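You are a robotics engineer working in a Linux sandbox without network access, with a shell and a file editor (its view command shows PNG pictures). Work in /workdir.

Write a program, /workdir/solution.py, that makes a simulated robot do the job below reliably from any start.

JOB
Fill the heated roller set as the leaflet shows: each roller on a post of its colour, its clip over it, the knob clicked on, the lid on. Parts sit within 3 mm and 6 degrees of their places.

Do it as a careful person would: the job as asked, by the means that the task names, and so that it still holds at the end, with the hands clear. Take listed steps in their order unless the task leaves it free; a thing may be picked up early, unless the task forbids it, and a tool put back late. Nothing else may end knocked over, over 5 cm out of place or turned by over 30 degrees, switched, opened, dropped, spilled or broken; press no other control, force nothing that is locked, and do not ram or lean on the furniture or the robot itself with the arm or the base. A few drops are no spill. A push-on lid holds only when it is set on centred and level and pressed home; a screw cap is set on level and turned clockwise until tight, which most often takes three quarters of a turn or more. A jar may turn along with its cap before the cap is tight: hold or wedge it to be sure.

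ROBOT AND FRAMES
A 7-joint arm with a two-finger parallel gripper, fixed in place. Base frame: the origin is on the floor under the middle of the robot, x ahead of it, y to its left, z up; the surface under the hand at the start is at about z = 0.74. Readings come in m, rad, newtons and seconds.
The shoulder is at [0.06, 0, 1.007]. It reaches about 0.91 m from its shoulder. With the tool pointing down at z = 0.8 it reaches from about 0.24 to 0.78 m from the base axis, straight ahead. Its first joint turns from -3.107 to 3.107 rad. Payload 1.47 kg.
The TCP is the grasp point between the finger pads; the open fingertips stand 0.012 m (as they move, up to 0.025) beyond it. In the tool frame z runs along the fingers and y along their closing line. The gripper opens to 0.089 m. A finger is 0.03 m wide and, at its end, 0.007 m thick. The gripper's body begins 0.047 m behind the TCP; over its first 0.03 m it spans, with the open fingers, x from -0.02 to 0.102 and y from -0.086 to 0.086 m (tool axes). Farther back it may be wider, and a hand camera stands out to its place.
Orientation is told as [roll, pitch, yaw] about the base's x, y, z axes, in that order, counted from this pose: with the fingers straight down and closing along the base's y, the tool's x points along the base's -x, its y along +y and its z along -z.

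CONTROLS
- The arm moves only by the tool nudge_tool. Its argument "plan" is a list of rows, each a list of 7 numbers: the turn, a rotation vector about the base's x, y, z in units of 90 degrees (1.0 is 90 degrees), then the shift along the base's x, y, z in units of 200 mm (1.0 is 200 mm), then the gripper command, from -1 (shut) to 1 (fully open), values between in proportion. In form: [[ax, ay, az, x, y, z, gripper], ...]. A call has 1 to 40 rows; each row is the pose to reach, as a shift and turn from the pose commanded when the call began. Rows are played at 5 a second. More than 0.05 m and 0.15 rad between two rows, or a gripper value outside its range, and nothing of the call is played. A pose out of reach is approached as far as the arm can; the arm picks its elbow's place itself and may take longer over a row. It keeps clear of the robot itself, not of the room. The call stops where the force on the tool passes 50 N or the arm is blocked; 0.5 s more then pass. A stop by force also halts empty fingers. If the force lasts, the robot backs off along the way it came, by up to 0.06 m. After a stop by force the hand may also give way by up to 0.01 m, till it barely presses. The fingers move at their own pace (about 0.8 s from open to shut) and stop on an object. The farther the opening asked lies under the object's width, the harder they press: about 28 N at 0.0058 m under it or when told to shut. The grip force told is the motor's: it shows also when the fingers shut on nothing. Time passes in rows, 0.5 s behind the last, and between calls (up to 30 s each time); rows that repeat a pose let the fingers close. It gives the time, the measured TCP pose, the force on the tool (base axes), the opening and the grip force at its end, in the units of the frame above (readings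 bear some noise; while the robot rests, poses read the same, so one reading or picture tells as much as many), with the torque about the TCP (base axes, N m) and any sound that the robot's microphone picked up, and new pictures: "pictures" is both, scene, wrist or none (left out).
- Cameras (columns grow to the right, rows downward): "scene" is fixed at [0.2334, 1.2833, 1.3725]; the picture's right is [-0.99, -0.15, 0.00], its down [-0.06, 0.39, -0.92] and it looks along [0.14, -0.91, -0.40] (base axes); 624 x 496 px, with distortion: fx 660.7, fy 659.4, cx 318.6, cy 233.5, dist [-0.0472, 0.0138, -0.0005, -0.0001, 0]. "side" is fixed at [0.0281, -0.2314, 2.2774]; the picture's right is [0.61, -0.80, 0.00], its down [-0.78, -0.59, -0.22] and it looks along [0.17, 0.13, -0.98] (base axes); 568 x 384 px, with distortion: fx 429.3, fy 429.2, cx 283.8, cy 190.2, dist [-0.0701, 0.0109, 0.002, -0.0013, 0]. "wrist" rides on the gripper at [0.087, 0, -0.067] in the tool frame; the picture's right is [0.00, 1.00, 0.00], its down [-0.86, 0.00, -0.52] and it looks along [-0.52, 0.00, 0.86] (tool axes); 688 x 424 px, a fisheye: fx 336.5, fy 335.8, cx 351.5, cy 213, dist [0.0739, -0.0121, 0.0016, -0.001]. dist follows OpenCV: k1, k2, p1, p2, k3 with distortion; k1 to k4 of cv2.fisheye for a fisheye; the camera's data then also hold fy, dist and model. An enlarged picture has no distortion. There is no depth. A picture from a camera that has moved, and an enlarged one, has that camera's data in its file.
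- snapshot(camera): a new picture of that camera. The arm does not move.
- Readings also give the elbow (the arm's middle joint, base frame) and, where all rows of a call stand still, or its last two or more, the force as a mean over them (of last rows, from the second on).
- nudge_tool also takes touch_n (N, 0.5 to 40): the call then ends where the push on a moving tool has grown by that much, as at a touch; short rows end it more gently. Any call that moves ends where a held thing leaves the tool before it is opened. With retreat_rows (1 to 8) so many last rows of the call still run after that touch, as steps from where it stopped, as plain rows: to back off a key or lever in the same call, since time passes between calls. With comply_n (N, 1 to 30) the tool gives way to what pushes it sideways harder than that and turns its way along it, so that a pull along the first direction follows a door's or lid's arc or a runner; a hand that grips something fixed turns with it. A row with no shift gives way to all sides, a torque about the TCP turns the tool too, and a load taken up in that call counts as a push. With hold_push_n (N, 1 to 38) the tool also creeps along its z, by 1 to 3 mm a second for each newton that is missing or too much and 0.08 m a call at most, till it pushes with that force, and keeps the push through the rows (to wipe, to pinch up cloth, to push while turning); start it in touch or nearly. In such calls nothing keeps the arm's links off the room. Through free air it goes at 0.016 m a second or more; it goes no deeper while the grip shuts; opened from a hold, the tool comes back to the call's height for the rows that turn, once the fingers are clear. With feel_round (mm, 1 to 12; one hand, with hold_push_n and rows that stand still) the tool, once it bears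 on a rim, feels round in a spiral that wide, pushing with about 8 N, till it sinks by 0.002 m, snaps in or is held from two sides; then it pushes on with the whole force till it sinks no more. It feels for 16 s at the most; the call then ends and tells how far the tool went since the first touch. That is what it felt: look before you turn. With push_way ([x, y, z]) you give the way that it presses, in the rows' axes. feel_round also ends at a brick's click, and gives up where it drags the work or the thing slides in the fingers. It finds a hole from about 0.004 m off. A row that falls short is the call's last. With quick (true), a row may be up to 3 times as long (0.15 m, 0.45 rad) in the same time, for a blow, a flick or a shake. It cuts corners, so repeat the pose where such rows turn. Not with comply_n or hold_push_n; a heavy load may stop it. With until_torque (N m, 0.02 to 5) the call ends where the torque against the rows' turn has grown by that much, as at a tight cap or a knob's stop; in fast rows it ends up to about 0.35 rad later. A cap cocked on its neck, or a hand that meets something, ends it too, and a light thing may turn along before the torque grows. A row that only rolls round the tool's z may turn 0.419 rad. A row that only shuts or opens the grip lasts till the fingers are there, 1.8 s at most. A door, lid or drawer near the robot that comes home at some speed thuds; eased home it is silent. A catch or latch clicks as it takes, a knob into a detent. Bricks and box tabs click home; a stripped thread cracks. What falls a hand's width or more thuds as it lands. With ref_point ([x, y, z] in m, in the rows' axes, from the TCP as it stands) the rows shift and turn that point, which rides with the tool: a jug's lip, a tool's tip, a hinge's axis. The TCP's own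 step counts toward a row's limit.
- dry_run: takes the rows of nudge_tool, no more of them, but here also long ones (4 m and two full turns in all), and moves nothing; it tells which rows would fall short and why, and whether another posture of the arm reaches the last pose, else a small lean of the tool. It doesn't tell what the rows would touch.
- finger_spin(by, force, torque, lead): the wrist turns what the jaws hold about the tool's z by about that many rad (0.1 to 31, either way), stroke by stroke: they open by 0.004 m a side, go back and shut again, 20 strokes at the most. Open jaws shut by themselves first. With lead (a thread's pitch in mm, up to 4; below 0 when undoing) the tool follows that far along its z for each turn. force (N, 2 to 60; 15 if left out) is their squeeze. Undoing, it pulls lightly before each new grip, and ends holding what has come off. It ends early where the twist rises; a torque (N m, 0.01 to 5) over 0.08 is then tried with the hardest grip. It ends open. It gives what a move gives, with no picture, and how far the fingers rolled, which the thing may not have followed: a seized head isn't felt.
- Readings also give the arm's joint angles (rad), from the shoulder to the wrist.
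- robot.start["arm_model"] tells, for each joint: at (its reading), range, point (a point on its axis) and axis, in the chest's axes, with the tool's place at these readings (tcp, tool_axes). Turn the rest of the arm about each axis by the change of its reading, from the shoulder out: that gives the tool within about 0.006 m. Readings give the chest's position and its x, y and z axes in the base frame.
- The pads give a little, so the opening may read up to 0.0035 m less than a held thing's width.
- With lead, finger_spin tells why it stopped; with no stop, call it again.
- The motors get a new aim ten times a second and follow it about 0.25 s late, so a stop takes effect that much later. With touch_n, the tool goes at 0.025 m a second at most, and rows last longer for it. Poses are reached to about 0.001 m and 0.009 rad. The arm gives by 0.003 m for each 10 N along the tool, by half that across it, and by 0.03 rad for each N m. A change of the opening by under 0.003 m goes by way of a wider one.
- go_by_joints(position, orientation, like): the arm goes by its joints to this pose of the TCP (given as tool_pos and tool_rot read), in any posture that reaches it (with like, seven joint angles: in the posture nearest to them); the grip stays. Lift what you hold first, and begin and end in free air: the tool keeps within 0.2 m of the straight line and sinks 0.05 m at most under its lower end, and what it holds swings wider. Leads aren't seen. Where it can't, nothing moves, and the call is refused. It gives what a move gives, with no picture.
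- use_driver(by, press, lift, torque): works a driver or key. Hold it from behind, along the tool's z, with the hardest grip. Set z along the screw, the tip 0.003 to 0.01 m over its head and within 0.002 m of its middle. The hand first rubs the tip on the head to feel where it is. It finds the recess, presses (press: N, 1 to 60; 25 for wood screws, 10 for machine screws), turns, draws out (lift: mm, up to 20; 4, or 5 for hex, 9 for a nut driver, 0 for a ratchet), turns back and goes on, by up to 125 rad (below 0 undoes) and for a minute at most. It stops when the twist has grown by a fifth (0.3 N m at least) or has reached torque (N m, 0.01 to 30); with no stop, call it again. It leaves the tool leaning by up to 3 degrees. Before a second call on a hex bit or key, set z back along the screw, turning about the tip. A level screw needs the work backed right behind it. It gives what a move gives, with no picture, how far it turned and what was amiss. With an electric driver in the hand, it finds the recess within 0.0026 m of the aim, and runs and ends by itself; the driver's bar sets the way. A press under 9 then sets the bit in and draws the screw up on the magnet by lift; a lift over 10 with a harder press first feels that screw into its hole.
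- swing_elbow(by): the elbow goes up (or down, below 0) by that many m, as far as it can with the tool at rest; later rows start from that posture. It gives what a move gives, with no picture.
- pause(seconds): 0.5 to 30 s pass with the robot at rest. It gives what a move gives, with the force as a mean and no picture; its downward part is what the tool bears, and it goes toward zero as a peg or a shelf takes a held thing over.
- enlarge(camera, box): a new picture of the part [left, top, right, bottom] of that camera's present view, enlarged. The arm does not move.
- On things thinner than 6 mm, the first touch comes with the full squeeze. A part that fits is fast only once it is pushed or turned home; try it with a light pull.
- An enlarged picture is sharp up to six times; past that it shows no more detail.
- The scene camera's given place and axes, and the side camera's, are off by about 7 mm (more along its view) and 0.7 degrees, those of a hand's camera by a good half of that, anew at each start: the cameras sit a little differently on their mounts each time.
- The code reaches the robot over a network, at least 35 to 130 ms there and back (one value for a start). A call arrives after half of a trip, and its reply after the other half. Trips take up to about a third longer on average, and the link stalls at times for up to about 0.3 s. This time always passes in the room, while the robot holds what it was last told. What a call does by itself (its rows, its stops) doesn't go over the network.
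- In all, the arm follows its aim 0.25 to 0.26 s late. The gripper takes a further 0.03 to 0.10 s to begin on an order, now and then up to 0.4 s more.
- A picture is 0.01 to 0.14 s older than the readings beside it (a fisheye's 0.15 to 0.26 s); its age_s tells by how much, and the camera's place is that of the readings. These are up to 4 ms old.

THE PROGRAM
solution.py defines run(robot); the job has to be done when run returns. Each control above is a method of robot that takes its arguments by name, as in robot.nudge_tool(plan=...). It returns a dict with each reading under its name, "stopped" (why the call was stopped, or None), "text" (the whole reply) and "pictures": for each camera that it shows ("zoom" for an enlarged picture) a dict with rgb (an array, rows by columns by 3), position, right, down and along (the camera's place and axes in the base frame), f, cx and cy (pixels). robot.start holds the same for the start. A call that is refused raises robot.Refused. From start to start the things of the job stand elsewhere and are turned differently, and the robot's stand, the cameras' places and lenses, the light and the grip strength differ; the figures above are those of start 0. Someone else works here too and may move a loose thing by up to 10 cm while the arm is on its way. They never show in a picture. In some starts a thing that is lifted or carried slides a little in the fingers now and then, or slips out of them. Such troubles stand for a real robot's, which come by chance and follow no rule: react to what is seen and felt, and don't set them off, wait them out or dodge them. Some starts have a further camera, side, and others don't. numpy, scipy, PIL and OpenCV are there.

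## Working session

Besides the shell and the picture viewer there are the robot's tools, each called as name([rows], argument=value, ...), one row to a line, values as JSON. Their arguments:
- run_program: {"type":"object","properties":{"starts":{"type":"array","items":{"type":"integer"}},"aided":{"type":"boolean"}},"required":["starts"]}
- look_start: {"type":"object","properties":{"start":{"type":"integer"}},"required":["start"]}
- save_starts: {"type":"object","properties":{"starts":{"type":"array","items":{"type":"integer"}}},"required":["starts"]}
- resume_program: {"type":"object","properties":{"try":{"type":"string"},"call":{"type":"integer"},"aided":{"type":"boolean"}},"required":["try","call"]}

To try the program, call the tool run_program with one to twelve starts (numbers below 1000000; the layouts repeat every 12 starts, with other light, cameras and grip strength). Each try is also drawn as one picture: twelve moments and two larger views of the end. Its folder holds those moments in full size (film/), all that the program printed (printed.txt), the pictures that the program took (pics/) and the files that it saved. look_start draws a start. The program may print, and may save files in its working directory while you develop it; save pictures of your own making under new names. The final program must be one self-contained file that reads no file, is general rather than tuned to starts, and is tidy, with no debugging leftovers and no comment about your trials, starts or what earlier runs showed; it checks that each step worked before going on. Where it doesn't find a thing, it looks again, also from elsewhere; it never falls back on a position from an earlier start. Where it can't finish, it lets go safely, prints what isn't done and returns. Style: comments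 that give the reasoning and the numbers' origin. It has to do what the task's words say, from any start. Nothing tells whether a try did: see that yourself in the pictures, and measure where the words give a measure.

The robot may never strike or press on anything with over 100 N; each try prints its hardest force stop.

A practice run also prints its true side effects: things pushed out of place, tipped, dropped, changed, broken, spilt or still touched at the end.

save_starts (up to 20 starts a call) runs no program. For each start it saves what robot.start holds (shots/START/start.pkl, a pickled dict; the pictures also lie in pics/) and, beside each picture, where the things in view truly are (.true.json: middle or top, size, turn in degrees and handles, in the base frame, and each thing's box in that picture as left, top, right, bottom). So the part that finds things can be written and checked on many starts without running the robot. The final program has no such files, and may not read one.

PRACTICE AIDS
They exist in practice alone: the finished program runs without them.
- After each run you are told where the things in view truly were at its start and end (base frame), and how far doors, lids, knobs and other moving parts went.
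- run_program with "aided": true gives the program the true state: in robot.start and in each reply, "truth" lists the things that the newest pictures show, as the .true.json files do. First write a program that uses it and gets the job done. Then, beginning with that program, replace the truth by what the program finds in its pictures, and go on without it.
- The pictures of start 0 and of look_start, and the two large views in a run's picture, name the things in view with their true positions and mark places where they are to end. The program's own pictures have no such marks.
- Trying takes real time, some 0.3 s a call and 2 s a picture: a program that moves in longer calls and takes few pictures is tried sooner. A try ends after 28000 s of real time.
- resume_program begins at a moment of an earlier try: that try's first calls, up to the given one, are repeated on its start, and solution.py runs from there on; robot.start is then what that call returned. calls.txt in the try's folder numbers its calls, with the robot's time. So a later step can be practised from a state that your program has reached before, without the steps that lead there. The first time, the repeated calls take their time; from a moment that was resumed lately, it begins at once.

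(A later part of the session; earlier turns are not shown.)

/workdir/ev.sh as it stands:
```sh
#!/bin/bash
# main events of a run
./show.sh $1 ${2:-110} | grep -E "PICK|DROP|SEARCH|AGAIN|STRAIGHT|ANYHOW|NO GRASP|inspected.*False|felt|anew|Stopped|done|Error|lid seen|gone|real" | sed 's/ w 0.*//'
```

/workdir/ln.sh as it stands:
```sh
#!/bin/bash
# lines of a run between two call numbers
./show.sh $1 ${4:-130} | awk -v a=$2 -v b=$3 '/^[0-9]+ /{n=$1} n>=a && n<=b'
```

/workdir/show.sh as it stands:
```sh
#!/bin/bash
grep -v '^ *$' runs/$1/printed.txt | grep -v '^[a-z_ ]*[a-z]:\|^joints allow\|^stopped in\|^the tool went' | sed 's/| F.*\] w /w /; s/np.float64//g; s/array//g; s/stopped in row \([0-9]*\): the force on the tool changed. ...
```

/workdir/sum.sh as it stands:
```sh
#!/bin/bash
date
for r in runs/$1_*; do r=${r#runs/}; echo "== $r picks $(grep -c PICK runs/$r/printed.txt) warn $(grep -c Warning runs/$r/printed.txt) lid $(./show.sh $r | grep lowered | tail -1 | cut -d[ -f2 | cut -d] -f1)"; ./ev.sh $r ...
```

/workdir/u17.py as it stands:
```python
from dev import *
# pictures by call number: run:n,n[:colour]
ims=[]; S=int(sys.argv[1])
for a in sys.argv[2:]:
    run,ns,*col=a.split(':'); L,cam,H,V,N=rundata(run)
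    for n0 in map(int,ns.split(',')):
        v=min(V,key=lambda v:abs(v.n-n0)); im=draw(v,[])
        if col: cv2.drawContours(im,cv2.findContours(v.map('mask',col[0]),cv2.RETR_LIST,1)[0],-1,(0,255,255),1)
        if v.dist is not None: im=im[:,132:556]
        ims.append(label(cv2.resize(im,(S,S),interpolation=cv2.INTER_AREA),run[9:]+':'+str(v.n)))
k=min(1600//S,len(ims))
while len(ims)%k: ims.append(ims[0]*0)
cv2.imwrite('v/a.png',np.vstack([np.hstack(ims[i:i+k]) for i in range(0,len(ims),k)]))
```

```bash
cd /workdir && export OMP_NUM_THREADS=1 OPENBLAS_NUM_THREADS=1; ./ln.sh 033_start53 192 300 105 | grep -v "heater\|via\|down \[\|ring" | sed 's/ w 0\.[0-9]*//'; echo; ./ln.sh 033_start49 295 335 105 | grep -v "heater\|via\|ring"; python u17.py 400 033_start53:224,227
```

```text
194 311.0   anew 0.37 0.38 [ 0.8  1.  -0.8] 
194 311.0 look [ 0.8  1.  -0.8] [0.  0.  0.2] 0.37 
196 315.1 shut [-0.4 -0.1 -1.5] 0.0416 
197 316.6 landing ((2.49), (-0.06), ([0.503, 0.284, 0.815])) 
200 323.0 DROPPED [0.508 0.286 0.939] thud the held thing left the tool; the commanded pose is now 
217 345.0 inspected purple clip -0.06 False 
217 345.0 SEARCH [0.5079 0.2858 0.9387] 
   saw purple clip [0.5709 0.2572 0.7609] 90 0.77 1
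230 357.9 NO GRASP purple clip 
230 357.9 PICK pink clip [0.534 0.213 0.756] tilt 90 hand 2 cost 12.19 0.038 
235 370.6 look [ 1.6 -1.1 -0.2] [-1.4  2.4 -0.3] 0.87 
237 373.9 shut [-0.6  0.3 -0.9] 0.0296 
238 375.6 landing ((10.53), None, ([0.291, 0.496, 0.763])) 
241 378.6 in hand [-1.7  0.   1.1] [ 0.1 -0.5 -0. ] 0.96 
242 385.1 lowered [ 1.3  0.3 -0.5] thud TOUCH
244 388.4 PICK purple clip [0.571 0.257 0.761] tilt 90 hand 0 cost 10.24 0.072 
249 397.5 look [ 0.6 -0.2 -0.8] [13.4 16.4 -0.6] 0.87 
249 397.5 PICK purple clip [0.571 0.257 0.76 ] tilt 90 hand 15 cost 9.9 0.072 
256 411.9 look [-0.8  0.5 -0. ] [1.1 1.1 0.2] 0.79 
258 415.5 shut [ 0.9 -0.6  1.2] 0.056 
259 417.2 landing ((7.3), None, ([0.516, 0.091, 0.769])) 
262 420.0 in hand [0.5 0.1 0.1] [-0.   0.7  0.1] 0.94 
263 426.6 lowered [-0.   0.1 -0.9] thud TOUCH
265 429.6 PICK purple clip [0.516 0.091 0.768] tilt 90 hand 45 cost 4.31 0.058 
270 439.7   anew 0.0 0.14 [23.3 22.2 -8.5] 
270 439.7 look [0. 0. 0.] [0. 0. 0.] 0.0 
270 439.7 SEARCH [0.51590825 0.09127923 0.76788827] 
   saw purple clip [0.5619 0.1277 0.7689] 89 0.88 1
285 457.6 PICK purple clip [0.562 0.128 0.769] tilt 89 hand 29 cost 4.23 0.058 
290 470.1 look [-0.3 -0.5 -0.9] [ 0.4 -0.9 -0.2] 0.72 
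292 474.3 shut [ 0.6  1.1 -1.1] 0.0416 
293 475.8 landing ((3.26), (-0.06), ([0.503, 0.284, 0.815])) 
299 482.2 in hand [0.2 0.1 0.2] [-0.   0.1 -0. ] 0.84 
300 487.4 lowered [-0.1  1.   0.7] thud TOUCH

303 546.2 inspected teal clip 0.06 True w 0.0889 
303 546.2 PICK teal clip [ 0.808 -0.029  0.759] tilt 89 hand 14 cost 7.96 0.052 w 0.0889 
308 557.8 look [ 0.5 -0.4 -0.7] [-0.4 -1.1 -0.6] 0.89 w 0.0515 
309 560.1 down [ 0.4 -0.6 -1.1] w 0.0515 
310 561.3 shut [ 0.4 -0.6 -1. ] 0.0356 w 0.0361 
311 563.1 landing ((7.31), None, ([0.248, 0.441, 0.766])) w 0.0361 
315 569.1 in hand [-0.   0.2  0.2] [ 0. -0.  0.] 0.94 w 0.0361 
316 572.6 DROPPED [0.246 0.424 0.861]  w 0.0002 stopped in row 3: the held thing left the tool; the comma
318 576.0 SEARCH [0.2455 0.4243 0.8606] w 0.0403 
   saw teal clip [0.1414 0.3292 0.7632] 79 0.91 1
331 589.3 PICK teal clip [0.141 0.329 0.763] tilt 79 hand 34 cost 2.89 0.052 w 0.0885 
```

View /workdir/v/a.png

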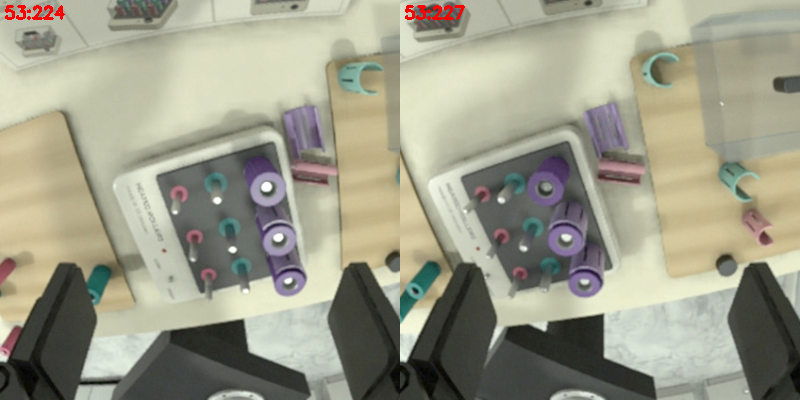

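run_program(starts=[54,55,56,57,58,59])

```text
start 54: the program ran to its end; ended at 363 s after 246 calls; force stops 0; side effects: none; picture: runs/034_start54/film.png
truly, at the start (base frame, m): roller heater middle [0.528, 0.394, 0.79], turned -46.0 degrees; small heated roller middle [0.456, 0.505, 0.77], turned -98.0 degrees; small roller clip middle [0.827, 0.023, 0.776], turned 26.0 degrees; small heated roller middle [0.261, 0.397, 0.779], turned 30.0 degrees; small roller clip middle [0.465, 0.166, 0.768], turned 102.0 degrees; small heated roller middle [0.464, 0.774, 0.771], turned 103.0 degrees; small roller clip middle [0.653, 0.279, 0.768], turned -130.0 degrees; medium heated roller middle [0.44, 0.239, 0.771], turned -122.0 degrees; medium roller clip middle [0.656, -0.011, 0.776], turned 80.0 degrees; medium heated roller middle [0.346, 0.568, 0.779], turned -168.0 degrees; medium roller clip middle [0.598, 0.199, 0.755], turned -40.0 degrees; medium heated roller middle [0.223, 0.806, 0.771], turned -33.0 degrees; medium roller clip middle [0.71, -0.131, 0.755], turned 143.0 degrees; large heated roller middle [0.318, 0.275, 0.771], turned 18.0 degrees; large roller clip middle [0.154, 0.503, 0.776], turned -115.0 degrees; large heated roller middle [0.153, 0.705, 0.771], turned 132.0 degrees
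truly, at the end (base frame, m): roller heater middle [0.528, 0.394, 0.79], turned -46.0 degrees; small heated roller middle [0.456, 0.505, 0.77], turned -98.0 degrees; small roller clip middle [0.827, 0.023, 0.776], turned 26.0 degrees; small heated roller middle [0.261, 0.397, 0.779], turned 30.0 degrees; small roller clip middle [0.465, 0.166, 0.768], turned 102.0 degrees; small heated roller middle [0.464, 0.774, 0.771], turned 103.0 degrees; small roller clip middle [0.653, 0.279, 0.768], turned -130.0 degrees; medium heated roller middle [0.44, 0.239, 0.771], turned -122.0 degrees; medium roller clip middle [0.656, -0.011, 0.776], turned 80.0 degrees; medium heated roller middle [0.346, 0.568, 0.779], turned -168.0 degrees; medium roller clip middle [0.598, 0.199, 0.755], turned -40.0 degrees; medium heated roller middle [0.223, 0.806, 0.771], turned -33.0 degrees; medium roller clip middle [0.71, -0.131, 0.755], turned 143.0 degrees; large heated roller middle [0.142, 0.134, 0.063], turned -50.0 degrees; large roller clip middle [0.154, 0.503, 0.776], turned -115.0 degrees; large heated roller middle [0.576, 0.442, 0.819], turned 63.0 degrees

start 55: the program ran to its end; ended at 912 s after 573 calls; force stops 0; side effects: none; picture: runs/034_start55/film.png
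truly, at the start (base frame, m): roller heater middle [0.363, 0.266, 0.79], turned -141.0 degrees; small heated roller middle [0.001, 0.662, 0.771], turned 146.0 degrees; small roller clip middle [0.616, 0.032, 0.776], turned 127.0 degrees; small heated roller middle [0.03, 0.518, 0.779], turned -178.0 degrees; small roller clip middle [0.64, -0.143, 0.768], turned -9.0 degrees; small heated roller middle [0.056, 0.411, 0.771], turned 82.0 degrees; small roller clip middle [0.494, 0.371, 0.768], turned -55.0 degrees; medium heated roller middle [0.339, 0.675, 0.771], turned 79.0 degrees; medium roller clip middle [0.566, -0.077, 0.776], turned -97.0 degrees; medium heated roller middle [-0.077, 0.584, 0.771], turned -35.0 degrees; medium roller clip middle [0.475, -0.028, 0.768], turned -118.0 degrees; medium heated roller middle [0.123, 0.47, 0.779], turned -36.0 degrees; medium roller clip middle [0.595, 0.326, 0.755], turned -56.0 degrees; large heated roller middle [0.398, 0.478, 0.771], turned 124.0 degrees; large roller clip middle [0.247, 0.783, 0.768], turned 114.0 degrees; large heated roller middle [0.165, 0.311, 0.771], turned 155.0 degrees
truly, at the end (base frame, m): roller heater middle [0.363, 0.266, 0.79], turned -141.0 degrees; small heated roller middle [0.391, 0.325, 0.819], turned 69.0 degrees; small roller clip middle [0.348, 0.286, 0.816], turned -141.0 degrees; small heated roller middle [0.299, 0.25, 0.819], turned 107.0 degrees; small roller clip middle [0.301, 0.248, 0.816], turned -140.0 degrees; small heated roller middle [0.346, 0.288, 0.819], turned 9.0 degrees; small roller clip middle [0.392, 0.323, 0.816], turned -141.0 degrees; medium heated roller middle [0.326, 0.215, 0.819], turned 26.0 degrees; medium roller clip middle [0.328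, 0.212, 0.816], turned -141.0 degrees; medium heated roller middle [0.42, 0.291, 0.819], turned -143.0 degrees; medium roller clip middle [0.374, 0.249, 0.816], turned -141.0 degrees; medium heated roller middle [0.373, 0.252, 0.819], turned -101.0 degrees; medium roller clip middle [0.422, 0.289, 0.816], turned 39.0 degrees; large heated roller middle [0.359, 0.175, 0.819], turned -156.0 degrees; large roller clip middle [0.455, 0.248, 0.816], turned -141.0 degrees; large heated roller middle [0.406, 0.213, 0.819], turned 99.0 degrees

start 56: the program ran to its end; ended at 963 s after 630 calls; force stops 0; side effects: none; picture: runs/034_start56/film.png
truly, at the start (base frame, m): roller heater middle [0.451, 0.359, 0.79], turned 59.0 degrees; small heated roller middle [0.153, 0.46, 0.779], turned 49.0 degrees; small roller clip middle [0.517, 0.119, 0.776], turned 113.0 degrees; small heated roller middle [0.184, 0.529, 0.779], turned 21.0 degrees; small roller clip middle [0.74, -0.052, 0.768], turned -151.0 degrees; small heated roller middle [0.166, 0.65, 0.779], turned -141.0 degrees; small roller clip middle [0.38, 0.206, 0.768], turned -162.0 degrees; medium heated roller middle [0.127, 0.745, 0.771], turned 130.0 degrees; medium roller clip middle [0.305, 0.264, 0.768], turned -179.0 degrees; medium heated roller middle [0.241, 0.603, 0.779], turned 139.0 degrees; medium roller clip middle [0.459, 0.062, 0.768], turned -118.0 degrees; medium heated roller middle [0.121, 0.494, 0.779], turned -133.0 degrees; medium roller clip middle [0.575, 0.005, 0.776], turned -149.0 degrees; large heated roller middle [0.055, 0.738, 0.771], turned -128.0 degrees; large roller clip middle [0.432, 0.53, 0.757], turned -127.0 degrees; large heated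 roller middle [0.023, 0.674, 0.771], turned -103.0 degrees
truly, at the end (base frame, m): roller heater middle [0.451, 0.359, 0.79], turned 59.0 degrees; small heated roller middle [0.507, 0.396, 0.819], turned 39.0 degrees; small roller clip middle [0.443, 0.294, 0.816], turned 59.0 degrees; small heated roller middle [0.476, 0.345, 0.819], turned -1.0 degrees; small roller clip middle [0.505, 0.397, 0.816], turned 59.0 degrees; small heated roller middle [0.445, 0.293, 0.819], turned 130.0 degrees; small roller clip middle [0.474, 0.346, 0.816], turned 60.0 degrees; medium heated roller middle [0.406, 0.317, 0.819], turned 36.0 degrees; medium roller clip middle [0.404, 0.318, 0.816], turned -120.0 degrees; medium heated roller middle [0.468, 0.42, 0.819], turned 89.0 degrees; medium roller clip middle [0.435, 0.37, 0.816], turned 59.0 degrees; medium heated roller middle [0.437, 0.368, 0.819], turned -159.0 degrees; medium roller clip middle [0.466, 0.422, 0.816], turned 59.0 degrees; large heated roller middle [0.363, 0.343, 0.819], turned 157.0 degrees; large roller clip middle [0.36, 0.344, 0.816], turned -121.0 degrees; large heated roller middle [0.424, 0.446, 0.819], turned -106.0 degrees

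start 57: the program ran to its end; ended at 971 s after 649 calls; force stops 0; side effects: none; picture: runs/034_start57/film.png
truly, at the start (base frame, m): roller heater middle [0.414, -0.155, 0.79], turned -93.0 degrees; small heated roller middle [0.423, 0.265, 0.779], turned 79.0 degrees; small roller clip middle [0.474, -0.678, 0.768], turned 30.0 degrees; small heated roller middle [0.263, 0.05, 0.771], turned 103.0 degrees; small roller clip middle [0.381, -0.437, 0.776], turned 108.0 degrees; small heated roller middle [0.33, -0.012, 0.771], turned -75.0 degrees; small roller clip middle [0.3, -0.653, 0.768], turned -50.0 degrees; medium heated roller middle [0.606, -0.12, 0.771], turned -99.0 degrees; medium roller clip middle [0.481, -0.346, 0.776], turned -125.0 degrees; medium heated roller middle [0.449, 0.347, 0.771], turned 27.0 degrees; medium roller clip middle [0.456, -0.507, 0.776], turned -11.0 degrees; medium heated roller middle [0.724, 0.198, 0.771], turned 144.0 degrees; medium roller clip middle [0.44, -0.434, 0.776], turned 54.0 degrees; large heated roller middle [0.425, 0.072, 0.779], turned 91.0 degrees; large roller clip middle [0.275, 0.206, 0.757], turned 0.0 degrees; large heated roller middle [0.486, 0.283, 0.779], turned 8.0 degrees
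truly, at the end (base frame, m): roller heater middle [0.414, -0.155, 0.79], turned -93.0 degrees; small heated roller middle [0.383, -0.213, 0.819], turned 11.0 degrees; small roller clip middle [0.386, -0.213, 0.816], turned -92.0 degrees; small heated roller middle [0.388, -0.093, 0.819], turned -146.0 degrees; small roller clip middle [0.391, -0.093, 0.816], turned -93.0 degrees; small heated roller middle [0.386, -0.153, 0.819], turned -117.0 degrees; small roller clip middle [0.389, -0.153, 0.816], turned -93.0 degrees; medium heated roller middle [0.431, -0.156, 0.819], turned -138.0 degrees; medium roller clip middle [0.434, -0.157, 0.816], turned -93.0 degrees; medium heated roller middle [0.434, -0.095, 0.819], turned -30.0 degrees; medium roller clip middle [0.436, -0.096, 0.816], turned -93.0 degrees; medium heated roller middle [0.428, -0.216, 0.819], turned 133.0 degrees; medium roller clip middle [0.431, -0.215, 0.816], turned -92.0 degrees; large heated roller middle [0.481, -0.159, 0.819], turned 87.0 degrees; large roller clip middle [0.489, -0.099, 0.816], turned -93.0 degrees; large heated roller middle [0.478, -0.218, 0.819], turned -74.0 degrees

start 58: the program ran to its end; ended at 991 s after 636 calls; force stops 0; side effects: none; picture: runs/034_start58/film.png
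truly, at the start (base frame, m): roller heater middle [0.487, -0.1, 0.79], turned -88.0 degrees; small heated roller middle [0.32, 0.307, 0.779], turned -120.0 degrees; small roller clip middle [0.398, -0.6, 0.768], turned -41.0 degrees; small heated roller middle [0.334, 0.403, 0.771], turned 74.0 degrees; small roller clip middle [0.406, -0.509, 0.776], turned 99.0 degrees; small heated roller middle [0.286, -0.004, 0.771], turned 70.0 degrees; small roller clip middle [0.437, -0.234, 0.752], turned -10.0 degrees; medium heated roller middle [0.437, 0.435, 0.771], turned 96.0 degrees; medium roller clip middle [0.493, -0.241, 0.768], turned -5.0 degrees; medium heated roller middle [0.419, 0.193, 0.779], turned 101.0 degrees; medium roller clip middle [0.339, -0.077, 0.768], turned 164.0 degrees; medium heated roller middle [0.262, 0.217, 0.771], turned -77.0 degrees; medium roller clip middle [0.418, -0.367, 0.776], turned 26.0 degrees; large heated roller middle [0.31, 0.088, 0.779], turned -41.0 degrees; large roller clip middle [0.578, 0.292, 0.776], turned 118.0 degrees; large heated roller middle [0.488, 0.221, 0.779], turned -174.0 degrees
truly, at the end (base frame, m): roller heater middle [0.486, -0.1, 0.79], turned -88.0 degrees; small heated roller middle [0.458, -0.1, 0.819], turned 165.0 degrees; small roller clip middle [0.46, -0.101, 0.816], turned -89.0 degrees; small heated roller middle [0.461, -0.16, 0.819], turned 0.0 degrees; small roller clip middle [0.458, -0.04, 0.816], turned -88.0 degrees; small heated roller middle [0.456, -0.04, 0.819], turned -179.0 degrees; small roller clip middle [0.463, -0.16, 0.816], turned 91.0 degrees; medium heated roller middle [0.505, -0.159, 0.819], turned 20.0 degrees; medium roller clip middle [0.505, -0.098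, 0.816], turned -89.0 degrees; medium heated roller middle [0.503, -0.099, 0.819], turned 33.0 degrees; medium roller clip middle [0.503, -0.039, 0.816], turned -89.0 degrees; medium heated roller middle [0.501, -0.039, 0.819], turned -166.0 degrees; medium roller clip middle [0.509, -0.158, 0.816], turned -88.0 degrees; large heated roller middle [0.553, -0.038, 0.819], turned 22.0 degrees; large roller clip middle [0.56, -0.158, 0.816], turned -88.0 degrees; large heated roller middle [0.554, -0.098, 0.819], turned 121.0 degrees

start 59: the program ran to its end; ended at 875 s after 574 calls; force stops 0; side effects: none; picture: runs/034_start59/film.png
truly, at the start (base frame, m): roller heater middle [0.476, 0.266, 0.79], turned -46.0 degrees; small heated roller middle [0.359, 0.51, 0.779], turned 49.0 degrees; small roller clip middle [0.488, -0.052, 0.752], turned 125.0 degrees; small heated roller middle [0.308, 0.305, 0.771], turned -82.0 degrees; small roller clip middle [0.428, 0.106, 0.768], turned 24.0 degrees; small heated roller middle [0.144, 0.404, 0.779], turned 137.0 degrees; small roller clip middle [0.404, 0.038, 0.768], turned 129.0 degrees; medium heated roller middle [0.165, 0.291, 0.771], turned 64.0 degrees; medium roller clip middle [0.813, -0.086, 0.755], turned -144.0 degrees; medium heated roller middle [0.128, 0.613, 0.771], turned 19.0 degrees; medium roller clip middle [0.661, -0.015, 0.776], turned -143.0 degrees; medium heated roller middle [0.437, 0.56, 0.755], turned -47.0 degrees; medium roller clip middle [0.684, 0.254, 0.768], turned 62.0 degrees; large heated roller middle [0.026, 0.414, 0.771], turned 121.0 degrees; large roller clip middle [0.374, 0.445, 0.776], turned 146.0 degrees; large heated roller middle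 [0.317, 0.617, 0.779], turned -166.0 degrees
truly, at the end (base frame, m): roller heater middle [0.476, 0.266, 0.79], turned -46.0 degrees; small heated roller middle [0.496, 0.204, 0.819], turned 45.0 degrees; small roller clip middle [0.415, 0.292, 0.816], turned 132.0 degrees; small heated roller middle [0.455, 0.247, 0.819], turned -121.0 degrees; small roller clip middle [0.498, 0.206, 0.816], turned -48.0 degrees; small heated roller middle [0.414, 0.29, 0.819], turned 74.0 degrees; small roller clip middle [0.457, 0.249, 0.816], turned -47.0 degrees; medium heated roller middle [0.488, 0.278, 0.819], turned 24.0 degrees; medium roller clip middle [0.531, 0.237, 0.816], turned 134.0 degrees; medium heated roller middle [0.446, 0.321, 0.819], turned -12.0 degrees; medium roller clip middle [0.449, 0.324, 0.816], turned -46.0 degrees; medium heated roller middle [0.529, 0.235, 0.819], turned -142.0 degrees; medium roller clip middle [0.49, 0.281, 0.816], turned -46.0 degrees; large heated roller middle [0.483, 0.357, 0.819], turned 117.0 degrees; large roller clip middle [0.569, 0.273, 0.816], turned -47.0 degrees; large heated roller middle [0.525, 0.313, 0.819], turned -150.0 degrees
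```

```bash
cd /workdir && ./sum.sh 034 | grep -v "felt\|anew\|STRAI"; df -h /workdir | tail -1
```

```text
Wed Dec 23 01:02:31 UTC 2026
== 034_start54 picks 3 warn 0 lid 1.1 1.1 0.8
63 121.4 DROPPED [0.318 0.278 0.953] thud
64 122.6 SEARCH [0.3183 0.2775 0.9528]
124 212.8 inspected purple roller 0.06 False
124 212.8 SEARCH None
165 260.9 SEARCH None
205 308.3 SEARCH None
Stopped: a purple roller wasn't found
Not done: purple roller (1), purple clip (3), teal roller (3), teal cl
== 034_start55 picks 20 warn 0 lid -0.4 -0.1 -0.1
All done.
== 034_start56 picks 23 warn 0 lid -0.2  0.3  0.3
290 478.1 DROPPED [0.352 0.292 0.94 ] thud
306 498.3 inspected teal clip -0.06 False
318 511.4 inspected teal clip 0.06 False
318 511.4 SEARCH [0.352  0.2924 0.9403]
All done.
== 034_start57 picks 23 warn 0 lid  1.4 -0.6  0. 
406 657.8 DROPPED [ 0.384 -0.434  0.937] 
407 658.9 SEARCH [ 0.3838 -0.4342  0.9368]
All done.
== 034_start58 picks 23 warn 0 lid -0.3 -1.4  0.4
64 119.4 DROPPED [0.51  0.399 0.95 ] 
65 120.6 SEARCH [0.5105 0.3986 0.9501]
315 537.5 SEARCH [ 0.41786053 -0.36914023  0.7781015 ]
All done.
== 034_start59 picks 21 warn 0 lid -0.5 -0.4 -0.2
All done.
/dev/vda        252G  7.6G   74G  10% /
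```

```bash
cd /workdir && ls && wc -l src/*.py solution.py && ./sum.sh 034
```

```text
b1.py
b1x.py
b2.py
b3.py
b4.py
build.sh
cal.pkl
cal0.py
cal_wrist.pkl
cal_zoom.pkl
calls.py
d1.sh
dev.py
e1.py
e2.py
ed.py
ev.sh
exp1.py
g.py
ln.sh
logs.py
mk.py
mkres.py
mont.py
old_ring.py
pics
runs
shots
show.sh
solution.py
src
src_v1
src_v2
start0
sum.sh
t1.py
t2.py
t3.py
t4.py
t5.py
t6.py
t7.py
t8.py
t9.py
tab0.pkl
tab1.pkl
tab10.pkl
tab11.pkl
tab2.pkl
tab3.pkl
tab4.pkl
tab5.pkl
tab6.pkl
tab7.pkl
tab8.pkl
tab9.pkl
u1.py
u10.py
u11.py
u12.py
u13.py
u14.py
u15.py
u16.py
u17.py
u18.py
u19.py
u2.py
u20.py
u21.py
u22.py
u23.py
u24.py
u25.py
u26.py
u27.py
u28.py
u29.py
u3.py
u30.py
u31.py
u32.py
u33.py
u34.py
u35.py
u36.py
u37.py
u38.py
u39.py
u4.py
u40.py
u5.py
u6.py
u7.py
u8.py
u9.py
v
   153 src/a_base.py
   317 src/b_shape.py
   532 src/c_view.py
   245 src/d_world.py
   277 src/e_plan.py
   121 src/f_arm.py
   477 src/g_job.py
    20 src/rec.py
    36 src/x1.py
    30 src/x2.py
    24 src/x3.py
    28 src/x9.py
  2142 solution.py
  4402 total
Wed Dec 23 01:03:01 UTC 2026
== 034_start54 picks 3 warn 0 lid 1.1 1.1 0.8
63 121.4 DROPPED [0.318 0.278 0.953] thud
64 122.6 SEARCH [0.3183 0.2775 0.9528]
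124 212.8 inspected purple roller 0.06 False
124 212.8 SEARCH None
165 260.9 SEARCH None
205 308.3 SEARCH None
Stopped: a purple roller wasn't found
Not done: purple roller (1), purple clip (3), teal roller (3), teal cl
== 034_start55 picks 20 warn 0 lid -0.4 -0.1 -0.1
62 111.7   anew 0.25 0.26 [ 0.2  0.5 -0.2]
102 178.9   anew 0.4 0.39 [ 0.7  0.3 -1.6]
165 285.4   anew 0.34 0.34 [1.3 0.5 0.3]
All done.
== 034_start56 picks 23 warn 0 lid -0.2  0.3  0.3
122 208.4   anew 0.48 0.5 [ 0.3 -0.5 -1.7]
290 478.1 DROPPED [0.352 0.292 0.94 ] thud
306 498.3 inspected teal clip -0.06 False
318 511.4 inspected teal clip 0.06 False
318 511.4 SEARCH [0.352  0.2924 0.9403]
All done.
== 034_start57 picks 23 warn 0 lid  1.4 -0.6  0. 
406 657.8 DROPPED [ 0.384 -0.434  0.937] 
407 658.9 SEARCH [ 0.3838 -0.4342  0.9368]
595 909.1 STRAIGHTEN 1.7371451760753538
All done.
== 034_start58 picks 23 warn 0 lid -0.3 -1.4  0.4
64 119.4 DROPPED [0.51  0.399 0.95 ] 
65 120.6 SEARCH [0.5105 0.3986 0.9501]
168 290.6   anew 0.32 0.35 [-2.4  2.8  0.1]
315 537.5   anew 0.0 0.0 [-0.5  8.5 -7. ]
315 537.5 SEARCH [ 0.41786053 -0.36914023  0.7781015 ]
516 852.9 STRAIGHTEN 2.5146382080537295
All done.
== 034_start59 picks 21 warn 0 lid -0.5 -0.4 -0.2
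159 270.6 STRAIGHTEN 2.5398817752642504
All done.
```

```bash
cd /workdir && cat runs/034_start54/printed.txt | cut -c1-220 | head -80; cat sum.sh show.sh ev.sh ln.sh
```

```text
40 45.2 heater 0.7877408862113953 | F [-0.2, 0.2, -0.8] w 0.0887 
55 83.1 calibrated 0.00019 [0.5395 0.4064 0.7877] -45.6 | F [0.2, -0.3, -0.6] w 0.0887 
   saw purple roller [0.3833 0.4389 0.774 ] 44 0.88 3
   saw purple roller [0.3173 0.2754 0.7694] 0 0.74 2
   saw purple roller [0.1518 0.7054 0.7711] 0 0.7 1
   saw purple clip [0.2973 0.6533 0.7776] 0 0.56 3
   saw purple clip [0.0907 0.6326 0.7692] 0 0.54 2
   saw purple clip [0.1504 0.5046 0.7781] 0 0.43 1
   saw teal clip [ 0.711  -0.1319  0.7583] 90 0.87 3
   saw teal roller [0.345  0.5681 0.7792] 0 0.82 3
   saw teal clip [0.5973 0.1992 0.7586] 90 0.81 2
   saw teal roller [0.4393 0.2387 0.7713] 0 0.81 2
   saw teal clip [ 0.6578 -0.0113  0.7779] 0 0.76 1
   saw teal roller [0.2218 0.8075 0.7708] 0 0.59 1
   saw pink roller [0.456  0.5052 0.7695] 45 0.92 3
   saw pink roller [0.4627 0.7741 0.7718] 0 0.92 2
   saw pink roller [0.2601 0.3971 0.7801] 0 0.9 1
   saw pink clip [0.6505 0.281  0.7685] 0 0.72 3
   saw pink clip [0.4667 0.1664 0.7695] 0 0.69 2
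   saw pink clip [0.8272 0.0206 0.7772] 0 0.45 1
   saw lid [0.7895 0.1601 0.8382] 1 0.6 1
   saw knob [0.6427 0.0843 0.7563] 0 0.76 1
55 83.1 PICK purple roller [0.317 0.275 0.769] tilt 0 hand 0 cost 0.22 0.052 | F [0.2, -0.3, -0.6] w 0.0887 
60 115.3 look [ 0.  -0.2  1.2] [ 0. -0. -0.] 0.91 | F [0.2, 0.2, 0.5] w 0.0519 
61 117.5 down [0.6 0.2 2.4] | F [-1.0, 0.0, -0.5] w 0.0519 
62 119.3 shut [0.6 0.1 2.7] 0.036 | F [0.0, -0.7, -0.3] w 0.0352 
63 121.4 DROPPED [0.318 0.278 0.953] thud | F [-0.1, 0.1, -0.8] w 0.0002 stopped in row 5: the held thing left the tool; the commanded pose is now the measured one
64 122.6 SEARCH [0.3183 0.2775 0.9528] | F [0.0, 0.5, 0.5] w 0.0409 
77 137.2 PICK purple roller [0.152 0.705 0.771] tilt 0 hand 15 cost 0.42 0.052 | F [0.0, -0.8, 0.0] w 0.0887 
83 150.4 look [ 0.7 -1.3 -2.3] [-0.  0.  0.] 0.89 | F [-1.0, 0.4, 0.0] w 0.0519 
84 153.0 down [ 1.6 -0.9  0.1] | F [-0.1, -0.1, -0.2] w 0.0519 
85 154.2 shut [ 1.6 -0.9  0. ] 0.036 | F [1.2, 0.3, -0.5] w 0.0351 
86 156.0 landing (np.float64(0.2), np.float64(0.0), array([0.576, 0.442, 0.819])) | F [0.1, 0.5, 0.2] w 0.0351 
   heater [0.26 0.36] -0.2 0.99
90 159.2 in hand [ 2.9  0.2 -2.3] [ 0.  -0.4  0. ] 0.98 | F [0.5, 0.1, -0.1] w 0.0351 
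91 164.4 lowered [1.3 0.3 1. ] thud | F [2.6, -1.4, 4.4] w 0.0351 
   heater [ 0.36 -0.22] 0.1 1.0
98 172.8 inspected purple roller 0.0 True | F [-0.3, -0.4, -0.1] w 0.0888 
98 172.8 PICK purple roller [0.383 0.439 0.774] tilt 44 hand 5 cost 1.4 0.052 | F [-0.3, -0.4, -0.1] w 0.0888 
103 182.1 look [-0.  -0.4 -0.3] [-0.   0.5  0.4] 0.91 | F [0.4, -0.1, -0.4] w 0.0515 
104 184.9 down [-1.  -1.4  1.1] | F [-0.4, 0.7, -0.6] w 0.0515 
105 185.9 shut [-1.  -0.4  1.4] 0.036 | F [-0.2, 0.8, 0.0] w 0.0356 
106 187.5 landing (np.float64(0.87), np.float64(-0.06), array([0.534, 0.485, 0.819])) | F [-0.3, 0.1, -0.9] w 0.0356 
   heater [-0.22  0.49] 0.2 1.0
110 191.6 in hand [ 0.5  0.  -0.1] [ 0.5 -1.1  0.5] 1.0 | F [-0.4, 0.2, -0.3] w 0.0356 
111 196.9 lowered [1.1 1.1 0.8] thud | F [-1.1, -1.3, 3.1] w 0.0352 stopped in row 4: the force on the tool changed by as much as was asked; the commanded pose now lies on the row's line, as far along as the tool got
   heater [-0.39  0.4 ] -0.1 1.0
118 205.1 inspected purple roller -0.06 True | F [-0.4, 0.1, 0.3] w 0.0884 
   heater [ 0.21 -0.04] -0.6 0.99
   heater [ 0.22 -0.28] -0.2 1.0
124 212.8 inspected purple roller 0.06 False | F [0.6, 0.3, 0.7] w 0.0884 
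124 212.8 SEARCH None | F [0.6, 0.3, 0.7] w 0.0884 
165 260.9 SEARCH None | F [0.3, 0.3, -0.6] w 0.0884 
205 308.3 SEARCH None | F [1.3, 0.1, -0.6] w 0.0884 
   doubted purple clip [0.15  0.505 0.778] 0.35
   saw purple clip [0.1503 0.5045 0.7785] 0 0.35 1
Stopped: a purple roller wasn't found

Not done: purple roller (1), purple clip (3), teal roller (3), teal clip (3), pink roller (3), pink clip (3), knob (1), lid (1)
real 386.43377590179443                                                                                                                                                                                                     
#!/bin/bash
date
for r in runs/$1_*; do r=${r#runs/}; echo "== $r picks $(grep -c PICK runs/$r/printed.txt) warn $(grep -c Warning runs/$r/printed.txt) lid $(./show.sh $r | grep lowered | tail -1 | cut -d[ -f2 | cut -d] -f1)"; ./ev.sh $r 70 | grep -v "PICK\|^real\|felt.*snap" | head -${2:-25}; done
#!/bin/bash
grep -v '^ *$' runs/$1/printed.txt | grep -v '^[a-z_ ]*[a-z]:\|^joints allow\|^stopped in\|^the tool went' | sed 's/| F.*\] w /w /; s/np.float64//g; s/array//g; s/stopped in row \([0-9]*\): the force on the tool changed.*/TOUCH/' | cut -c1-${2:-170}
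#!/bin/bash
# main events of a run
./show.sh $1 ${2:-110} | grep -E "PICK|DROP|SEARCH|AGAIN|STRAIGHT|ANYHOW|NO GRASP|inspected.*False|felt|anew|Stopped|done|Error|lid seen|gone|real" | sed 's/ w 0.*//'
#!/bin/bash
# lines of a run between two call numbers
./show.sh $1 ${4:-130} | awk -v a=$2 -v b=$3 '/^[0-9]+ /{n=$1} n>=a && n<=b'
```

```bash
cd /workdir && ls runs/034_start54 runs/034_start54/film; sed -n 55,68p runs/034_start54/calls.txt | cut -c1-400; for r in 027_start30 034_start54 018_start18 032_start42 034_start58 017_start17; do echo == $r; ./show.sh $r 150 | grep -A5 -m1 PICK; done
```

```text
runs/034_start54:
calls.txt
film
film.png
log.pkl
pics
printed.txt
solution.py

runs/034_start54/film:
00_0s.png
01_17s.png
02_35s.png
03_69s.png
04_109s.png
05_129s.png
06_153s.png
07_186s.png
08_220s.png
09_276s.png
10_324s.png
11_363s.png
55 83.2 s enlarge
56 109.1 s go_by_joints
57 110.5 s pause
58 113.9 s nudge_tool
59 115.3 s pause
60 115.4 s enlarge
61 117.5 s nudge_tool
62 119.3 s nudge_tool
63 121.4 s nudge_tool
64 122.6 s nudge_tool
65 124.0 s nudge_tool
66 125.8 s go_by_joints
67 127.3 s pause
68 127.4 s snapshot
== 027_start30
55 84.5 PICK purple roller [0.318 0.277 0.77 ] tilt 0 hand 0 cost 0.22 0.052 w 0.0887 
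60 113.4   anew 0.51 0.51 [-0.6 -0.4 -0.4] w 0.0522 
60 113.4 look [-0.3 -0.6 -0. ] [ 0.  0. -0.] 0.51 w 0.0522 
61 115.8 down [1.8 1.2 1.2] w 0.0522 
62 117.0 shut [0.9 1.1 1.4] 0.036 w 0.0354 
63 118.7 DROPPED [0.319 0.277 0.948]  w 0.0 
== 034_start54
55 83.1 PICK purple roller [0.317 0.275 0.769] tilt 0 hand 0 cost 0.22 0.052 w 0.0887 
60 115.3 look [ 0.  -0.2  1.2] [ 0. -0. -0.] 0.91 w 0.0519 
61 117.5 down [0.6 0.2 2.4] w 0.0519 
62 119.3 shut [0.6 0.1 2.7] 0.036 w 0.0352 
63 121.4 DROPPED [0.318 0.278 0.953] thud w 0.0002 stopped in row 5: the held thing left the tool; the commanded pose is now the measured one
64 122.6 SEARCH [0.3183 0.2775 0.9528] w 0.0409 
== 018_start18
56 79.2 PICK purple roller [0.317 0.275 0.77 ] tilt 0 hand 0 cost 0.22 0.052 w 0.0888 
61 105.7   anew 0.3 0.16 [-10.3   5.7  -9.1] w 0.0519 
61 105.7 look [-0.1  0.   0.3] [ 0.  0. -0.] 0.3 w 0.0519 
62 107.9 down [ 0.7 -0.3 -0.4] w 0.0519 
63 109.1 shut [ 0.7 -0.3 -0.2] 0.036 w 0.0359 
64 110.7 landing ((0.16), (0.0), ([0.576, 0.441, 0.819])) w 0.0359 
== 032_start42
53 81.0 PICK purple roller [0.318 0.277 0.771] tilt 0 hand 0 cost 0.2 0.052 w 0.0887 
58 109.9 look [ 0.5 -0.6 -0.3] [ 0. -0.  0.] 0.9 w 0.0521 
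59 112.2 down [ 0.7 -0.4  0.2] w 0.0521 
60 113.4 shut [ 0.6 -0.5  0.2] 0.036 w 0.0353 
61 115.0 landing ((0.06), (0.0), ([0.577, 0.443, 0.819])) w 0.0353 
   heater [ 0.42 -0.07] 0.2 0.99
== 034_start58
56 81.8 PICK purple roller [0.51  0.398 0.771] tilt 0 hand 0 cost 0.21 0.052 w 0.0888 
61 113.3 look [ 0.   0.1 -0.4] [ 0.  0. -0.] 0.96 w 0.0521 
62 115.6 down [ 1.1 -2.1  2.2] w 0.0521 
63 117.3 shut [ 1.4 -1.7  1.9] 0.036 w 0.0355 
64 119.4 DROPPED [0.51  0.399 0.95 ]  w 0.0004 stopped in row 5: the held thing left the tool; the commanded pose is now the measured one
65 120.6 SEARCH [0.5105 0.3986 0.9501] w 0.0406 
== 017_start17
57 80.6 PICK purple roller [0.228 0.496 0.779] tilt 0 hand 0 cost 0.15 0.052 w 0.0886 
62 105.7 look [ 0.4 -0.1 -0.5] [0. 0. 0.] 0.88 w 0.052 
63 108.0 down [-0.3  0.   0.4] w 0.052 
64 109.3 shut [-0.2  0.1  0.8] 0.036 w 0.0355 
65 111.2 DROPPED [0.228 0.496 0.95 ]  w 0.0 stopped in row 5: the held thing left the tool; the commanded pose is now the measured one
66 112.5 SEARCH [0.2282 0.4955 0.9495] w 0.041 
```

```bash
cd /workdir && for r in runs/01[78]_* runs/02[67]_* runs/03[1-4]_*; do r=${r#runs/}; ./show.sh $r 120 | awk -v r=$r '/PICK/{p=$0; n++} / shut /{s=$0} /DROPPED/{print r, "pick#" n, substr(p,1,75), "||", $0}' ; done | sed 's/cost.*||/||/' | cut -c1-200
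```

```text
017_start17 pick#1 57 80.6 PICK purple roller [0.228 0.496 0.779] tilt 0 hand 0 || 65 111.2 DROPPED [0.228 0.496 0.95 ]  w 0.0 stopped in row 5: the held thing left the tool; the commanded pose is now
017_start23 pick#2 76 121.6 PICK purple roller [0.025 0.413 0.77 ] tilt 0 hand 0 || 86 143.0 DROPPED [0.485 0.356 0.946] thud w 0.0 the held thing left the tool; the commanded pose is now the measured
017_start23 pick#15 396 635.7 PICK pink roller [0.358 0.509 0.78 ] tilt 0 hand 0 || 405 652.3 DROPPED [0.496 0.202 0.948] thudthud w 0.0001 the held thing left the tool; the commanded pose is now the 
026_start25 pick#8 204 331.1 PICK teal roller [-0.023  0.559  0.771] tilt 0 hand 0 || 212 346.9 DROPPED [-0.025  0.558  0.946]  w 0.0002 
026_start25 pick#16 369 603.3 PICK pink roller [0.074 0.39  0.772] tilt 0 hand 0 || 378 621.8 DROPPED [0.369 0.319 0.948] thud w 0.0001 the held thing left the tool; the commanded pose is now the meas
026_start26 pick#11 265 448.9 PICK teal clip [ 0.306 -0.097  0.769] tilt 0 hand 0 || 274 466.1 DROPPED [ 0.399 -0.108  0.954] thud w 0.0001 the held thing left the tool; the commanded pose is now the 
027_start30 pick#1 55 84.5 PICK purple roller [0.318 0.277 0.77 ] tilt 0 hand 0 || 63 118.7 DROPPED [0.319 0.277 0.948]  w 0.0 
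027_start33 pick#2 77 131.4 PICK purple roller [0.615 0.168 0.779] tilt 0 hand 0 || 85 149.0 DROPPED [0.613 0.167 0.949] thud w 0.0001 stopped in row 5: the held thing left the tool; the commanded pos
027_start34 pick#4 117 191.2 PICK purple clip [0.58  0.295 0.777] tilt 0 hand 0 || 126 208.0 DROPPED [0.58  0.295 0.936]  w 0.0004 the held thing left the tool; the commanded pose is now the measured 
031_start37 pick#26 630 992.7 PICK lid [0.698 0.124 0.838] tilt 0 hand 0 || 638 1004.4 DROPPED [0.696 0.123 0.993] snapthud w 0.0 
031_start39 pick#4 118 195.5 PICK purple clip [0.188 0.64  0.777] tilt 0 hand 0 || 127 212.8 DROPPED [0.474 0.417 0.935] thud w 0.0 the held thing left the tool; the commanded pose is now the measured
032_start47 pick#5 143 241.1 PICK purple clip [0.374 0.448 0.778] tilt 0 hand 0 || 151 256.2 DROPPED [0.373 0.448 0.932]  w 0.0 stopped in row 5: the held thing left the tool; the commanded pose is no
032_start47 pick#11 264 434.0 PICK teal roller [0.126 0.613 0.772] tilt 0 hand 0 || 273 454.1 DROPPED [0.445 0.32  0.944] thud w 0.0 
032_start47 pick#15 366 600.6 PICK teal clip [ 0.657 -0.013  0.777] tilt 0 hand 0 || 375 617.1 DROPPED [0.656 0.019 0.937] thudthud w 0.0002 the held thing left the tool; the commanded pose is now the
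033_start49 pick#14 303 546.2 PICK teal clip [ 0.808 -0.029  0.759] tilt 89 hand 14 || 316 572.6 DROPPED [0.246 0.424 0.861]  w 0.0002 stopped in row 3: the held thing left the tool; the commanded pos
033_start52 pick#8 183 319.3 PICK purple clip [0.344 0.516 0.776] tilt 0 hand 0 || 193 336.1 DROPPED [0.417 0.48  0.936] thud w 0.0 the held thing left the tool; the commanded pose is now the measured
033_start52 pick#19 414 691.9 PICK pink roller [0.212 0.66  0.772] tilt 0 hand 0 || 424 711.8 DROPPED [0.584 0.334 0.948] thudthud w 0.0 the held thing left the tool; the commanded pose is now the mea
033_start52 pick#20 493 797.5 PICK pink roller [0.424 0.684 0.756] tilt 81 hand 36 || 503 821.1 DROPPED [0.419 0.673 0.917] thudthud w 0.0002 
033_start53 pick#7 188 298.9 PICK purple clip [0.209 0.769 0.769] tilt 0 hand 30 || 200 323.0 DROPPED [0.508 0.286 0.939] thud w 0.0 the held thing left the tool; the commanded pose is now the measure
034_start54 pick#1 55 83.1 PICK purple roller [0.317 0.275 0.769] tilt 0 hand 0 || 63 121.4 DROPPED [0.318 0.278 0.953] thud w 0.0002 stopped in row 5: the held thing left the tool; the commanded pose
034_start56 pick#12 281 460.3 PICK teal clip [0.305 0.267 0.77 ] tilt 0 hand 0 || 290 478.1 DROPPED [0.352 0.292 0.94 ] thud w 0.0 the held thing left the tool; the commanded pose is now the measured 
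034_start57 pick#17 397 641.1 PICK pink clip [ 0.384 -0.436  0.779] tilt 0 hand 0 || 406 657.8 DROPPED [ 0.384 -0.434  0.937]  w 0.0 stopped in row 5: the held thing left the tool; the commanded pose 
034_start58 pick#1 56 81.8 PICK purple roller [0.51  0.398 0.771] tilt 0 hand 0 || 64 119.4 DROPPED [0.51  0.399 0.95 ]  w 0.0004 stopped in row 5: the held thing left the tool; the commanded pose is 
```

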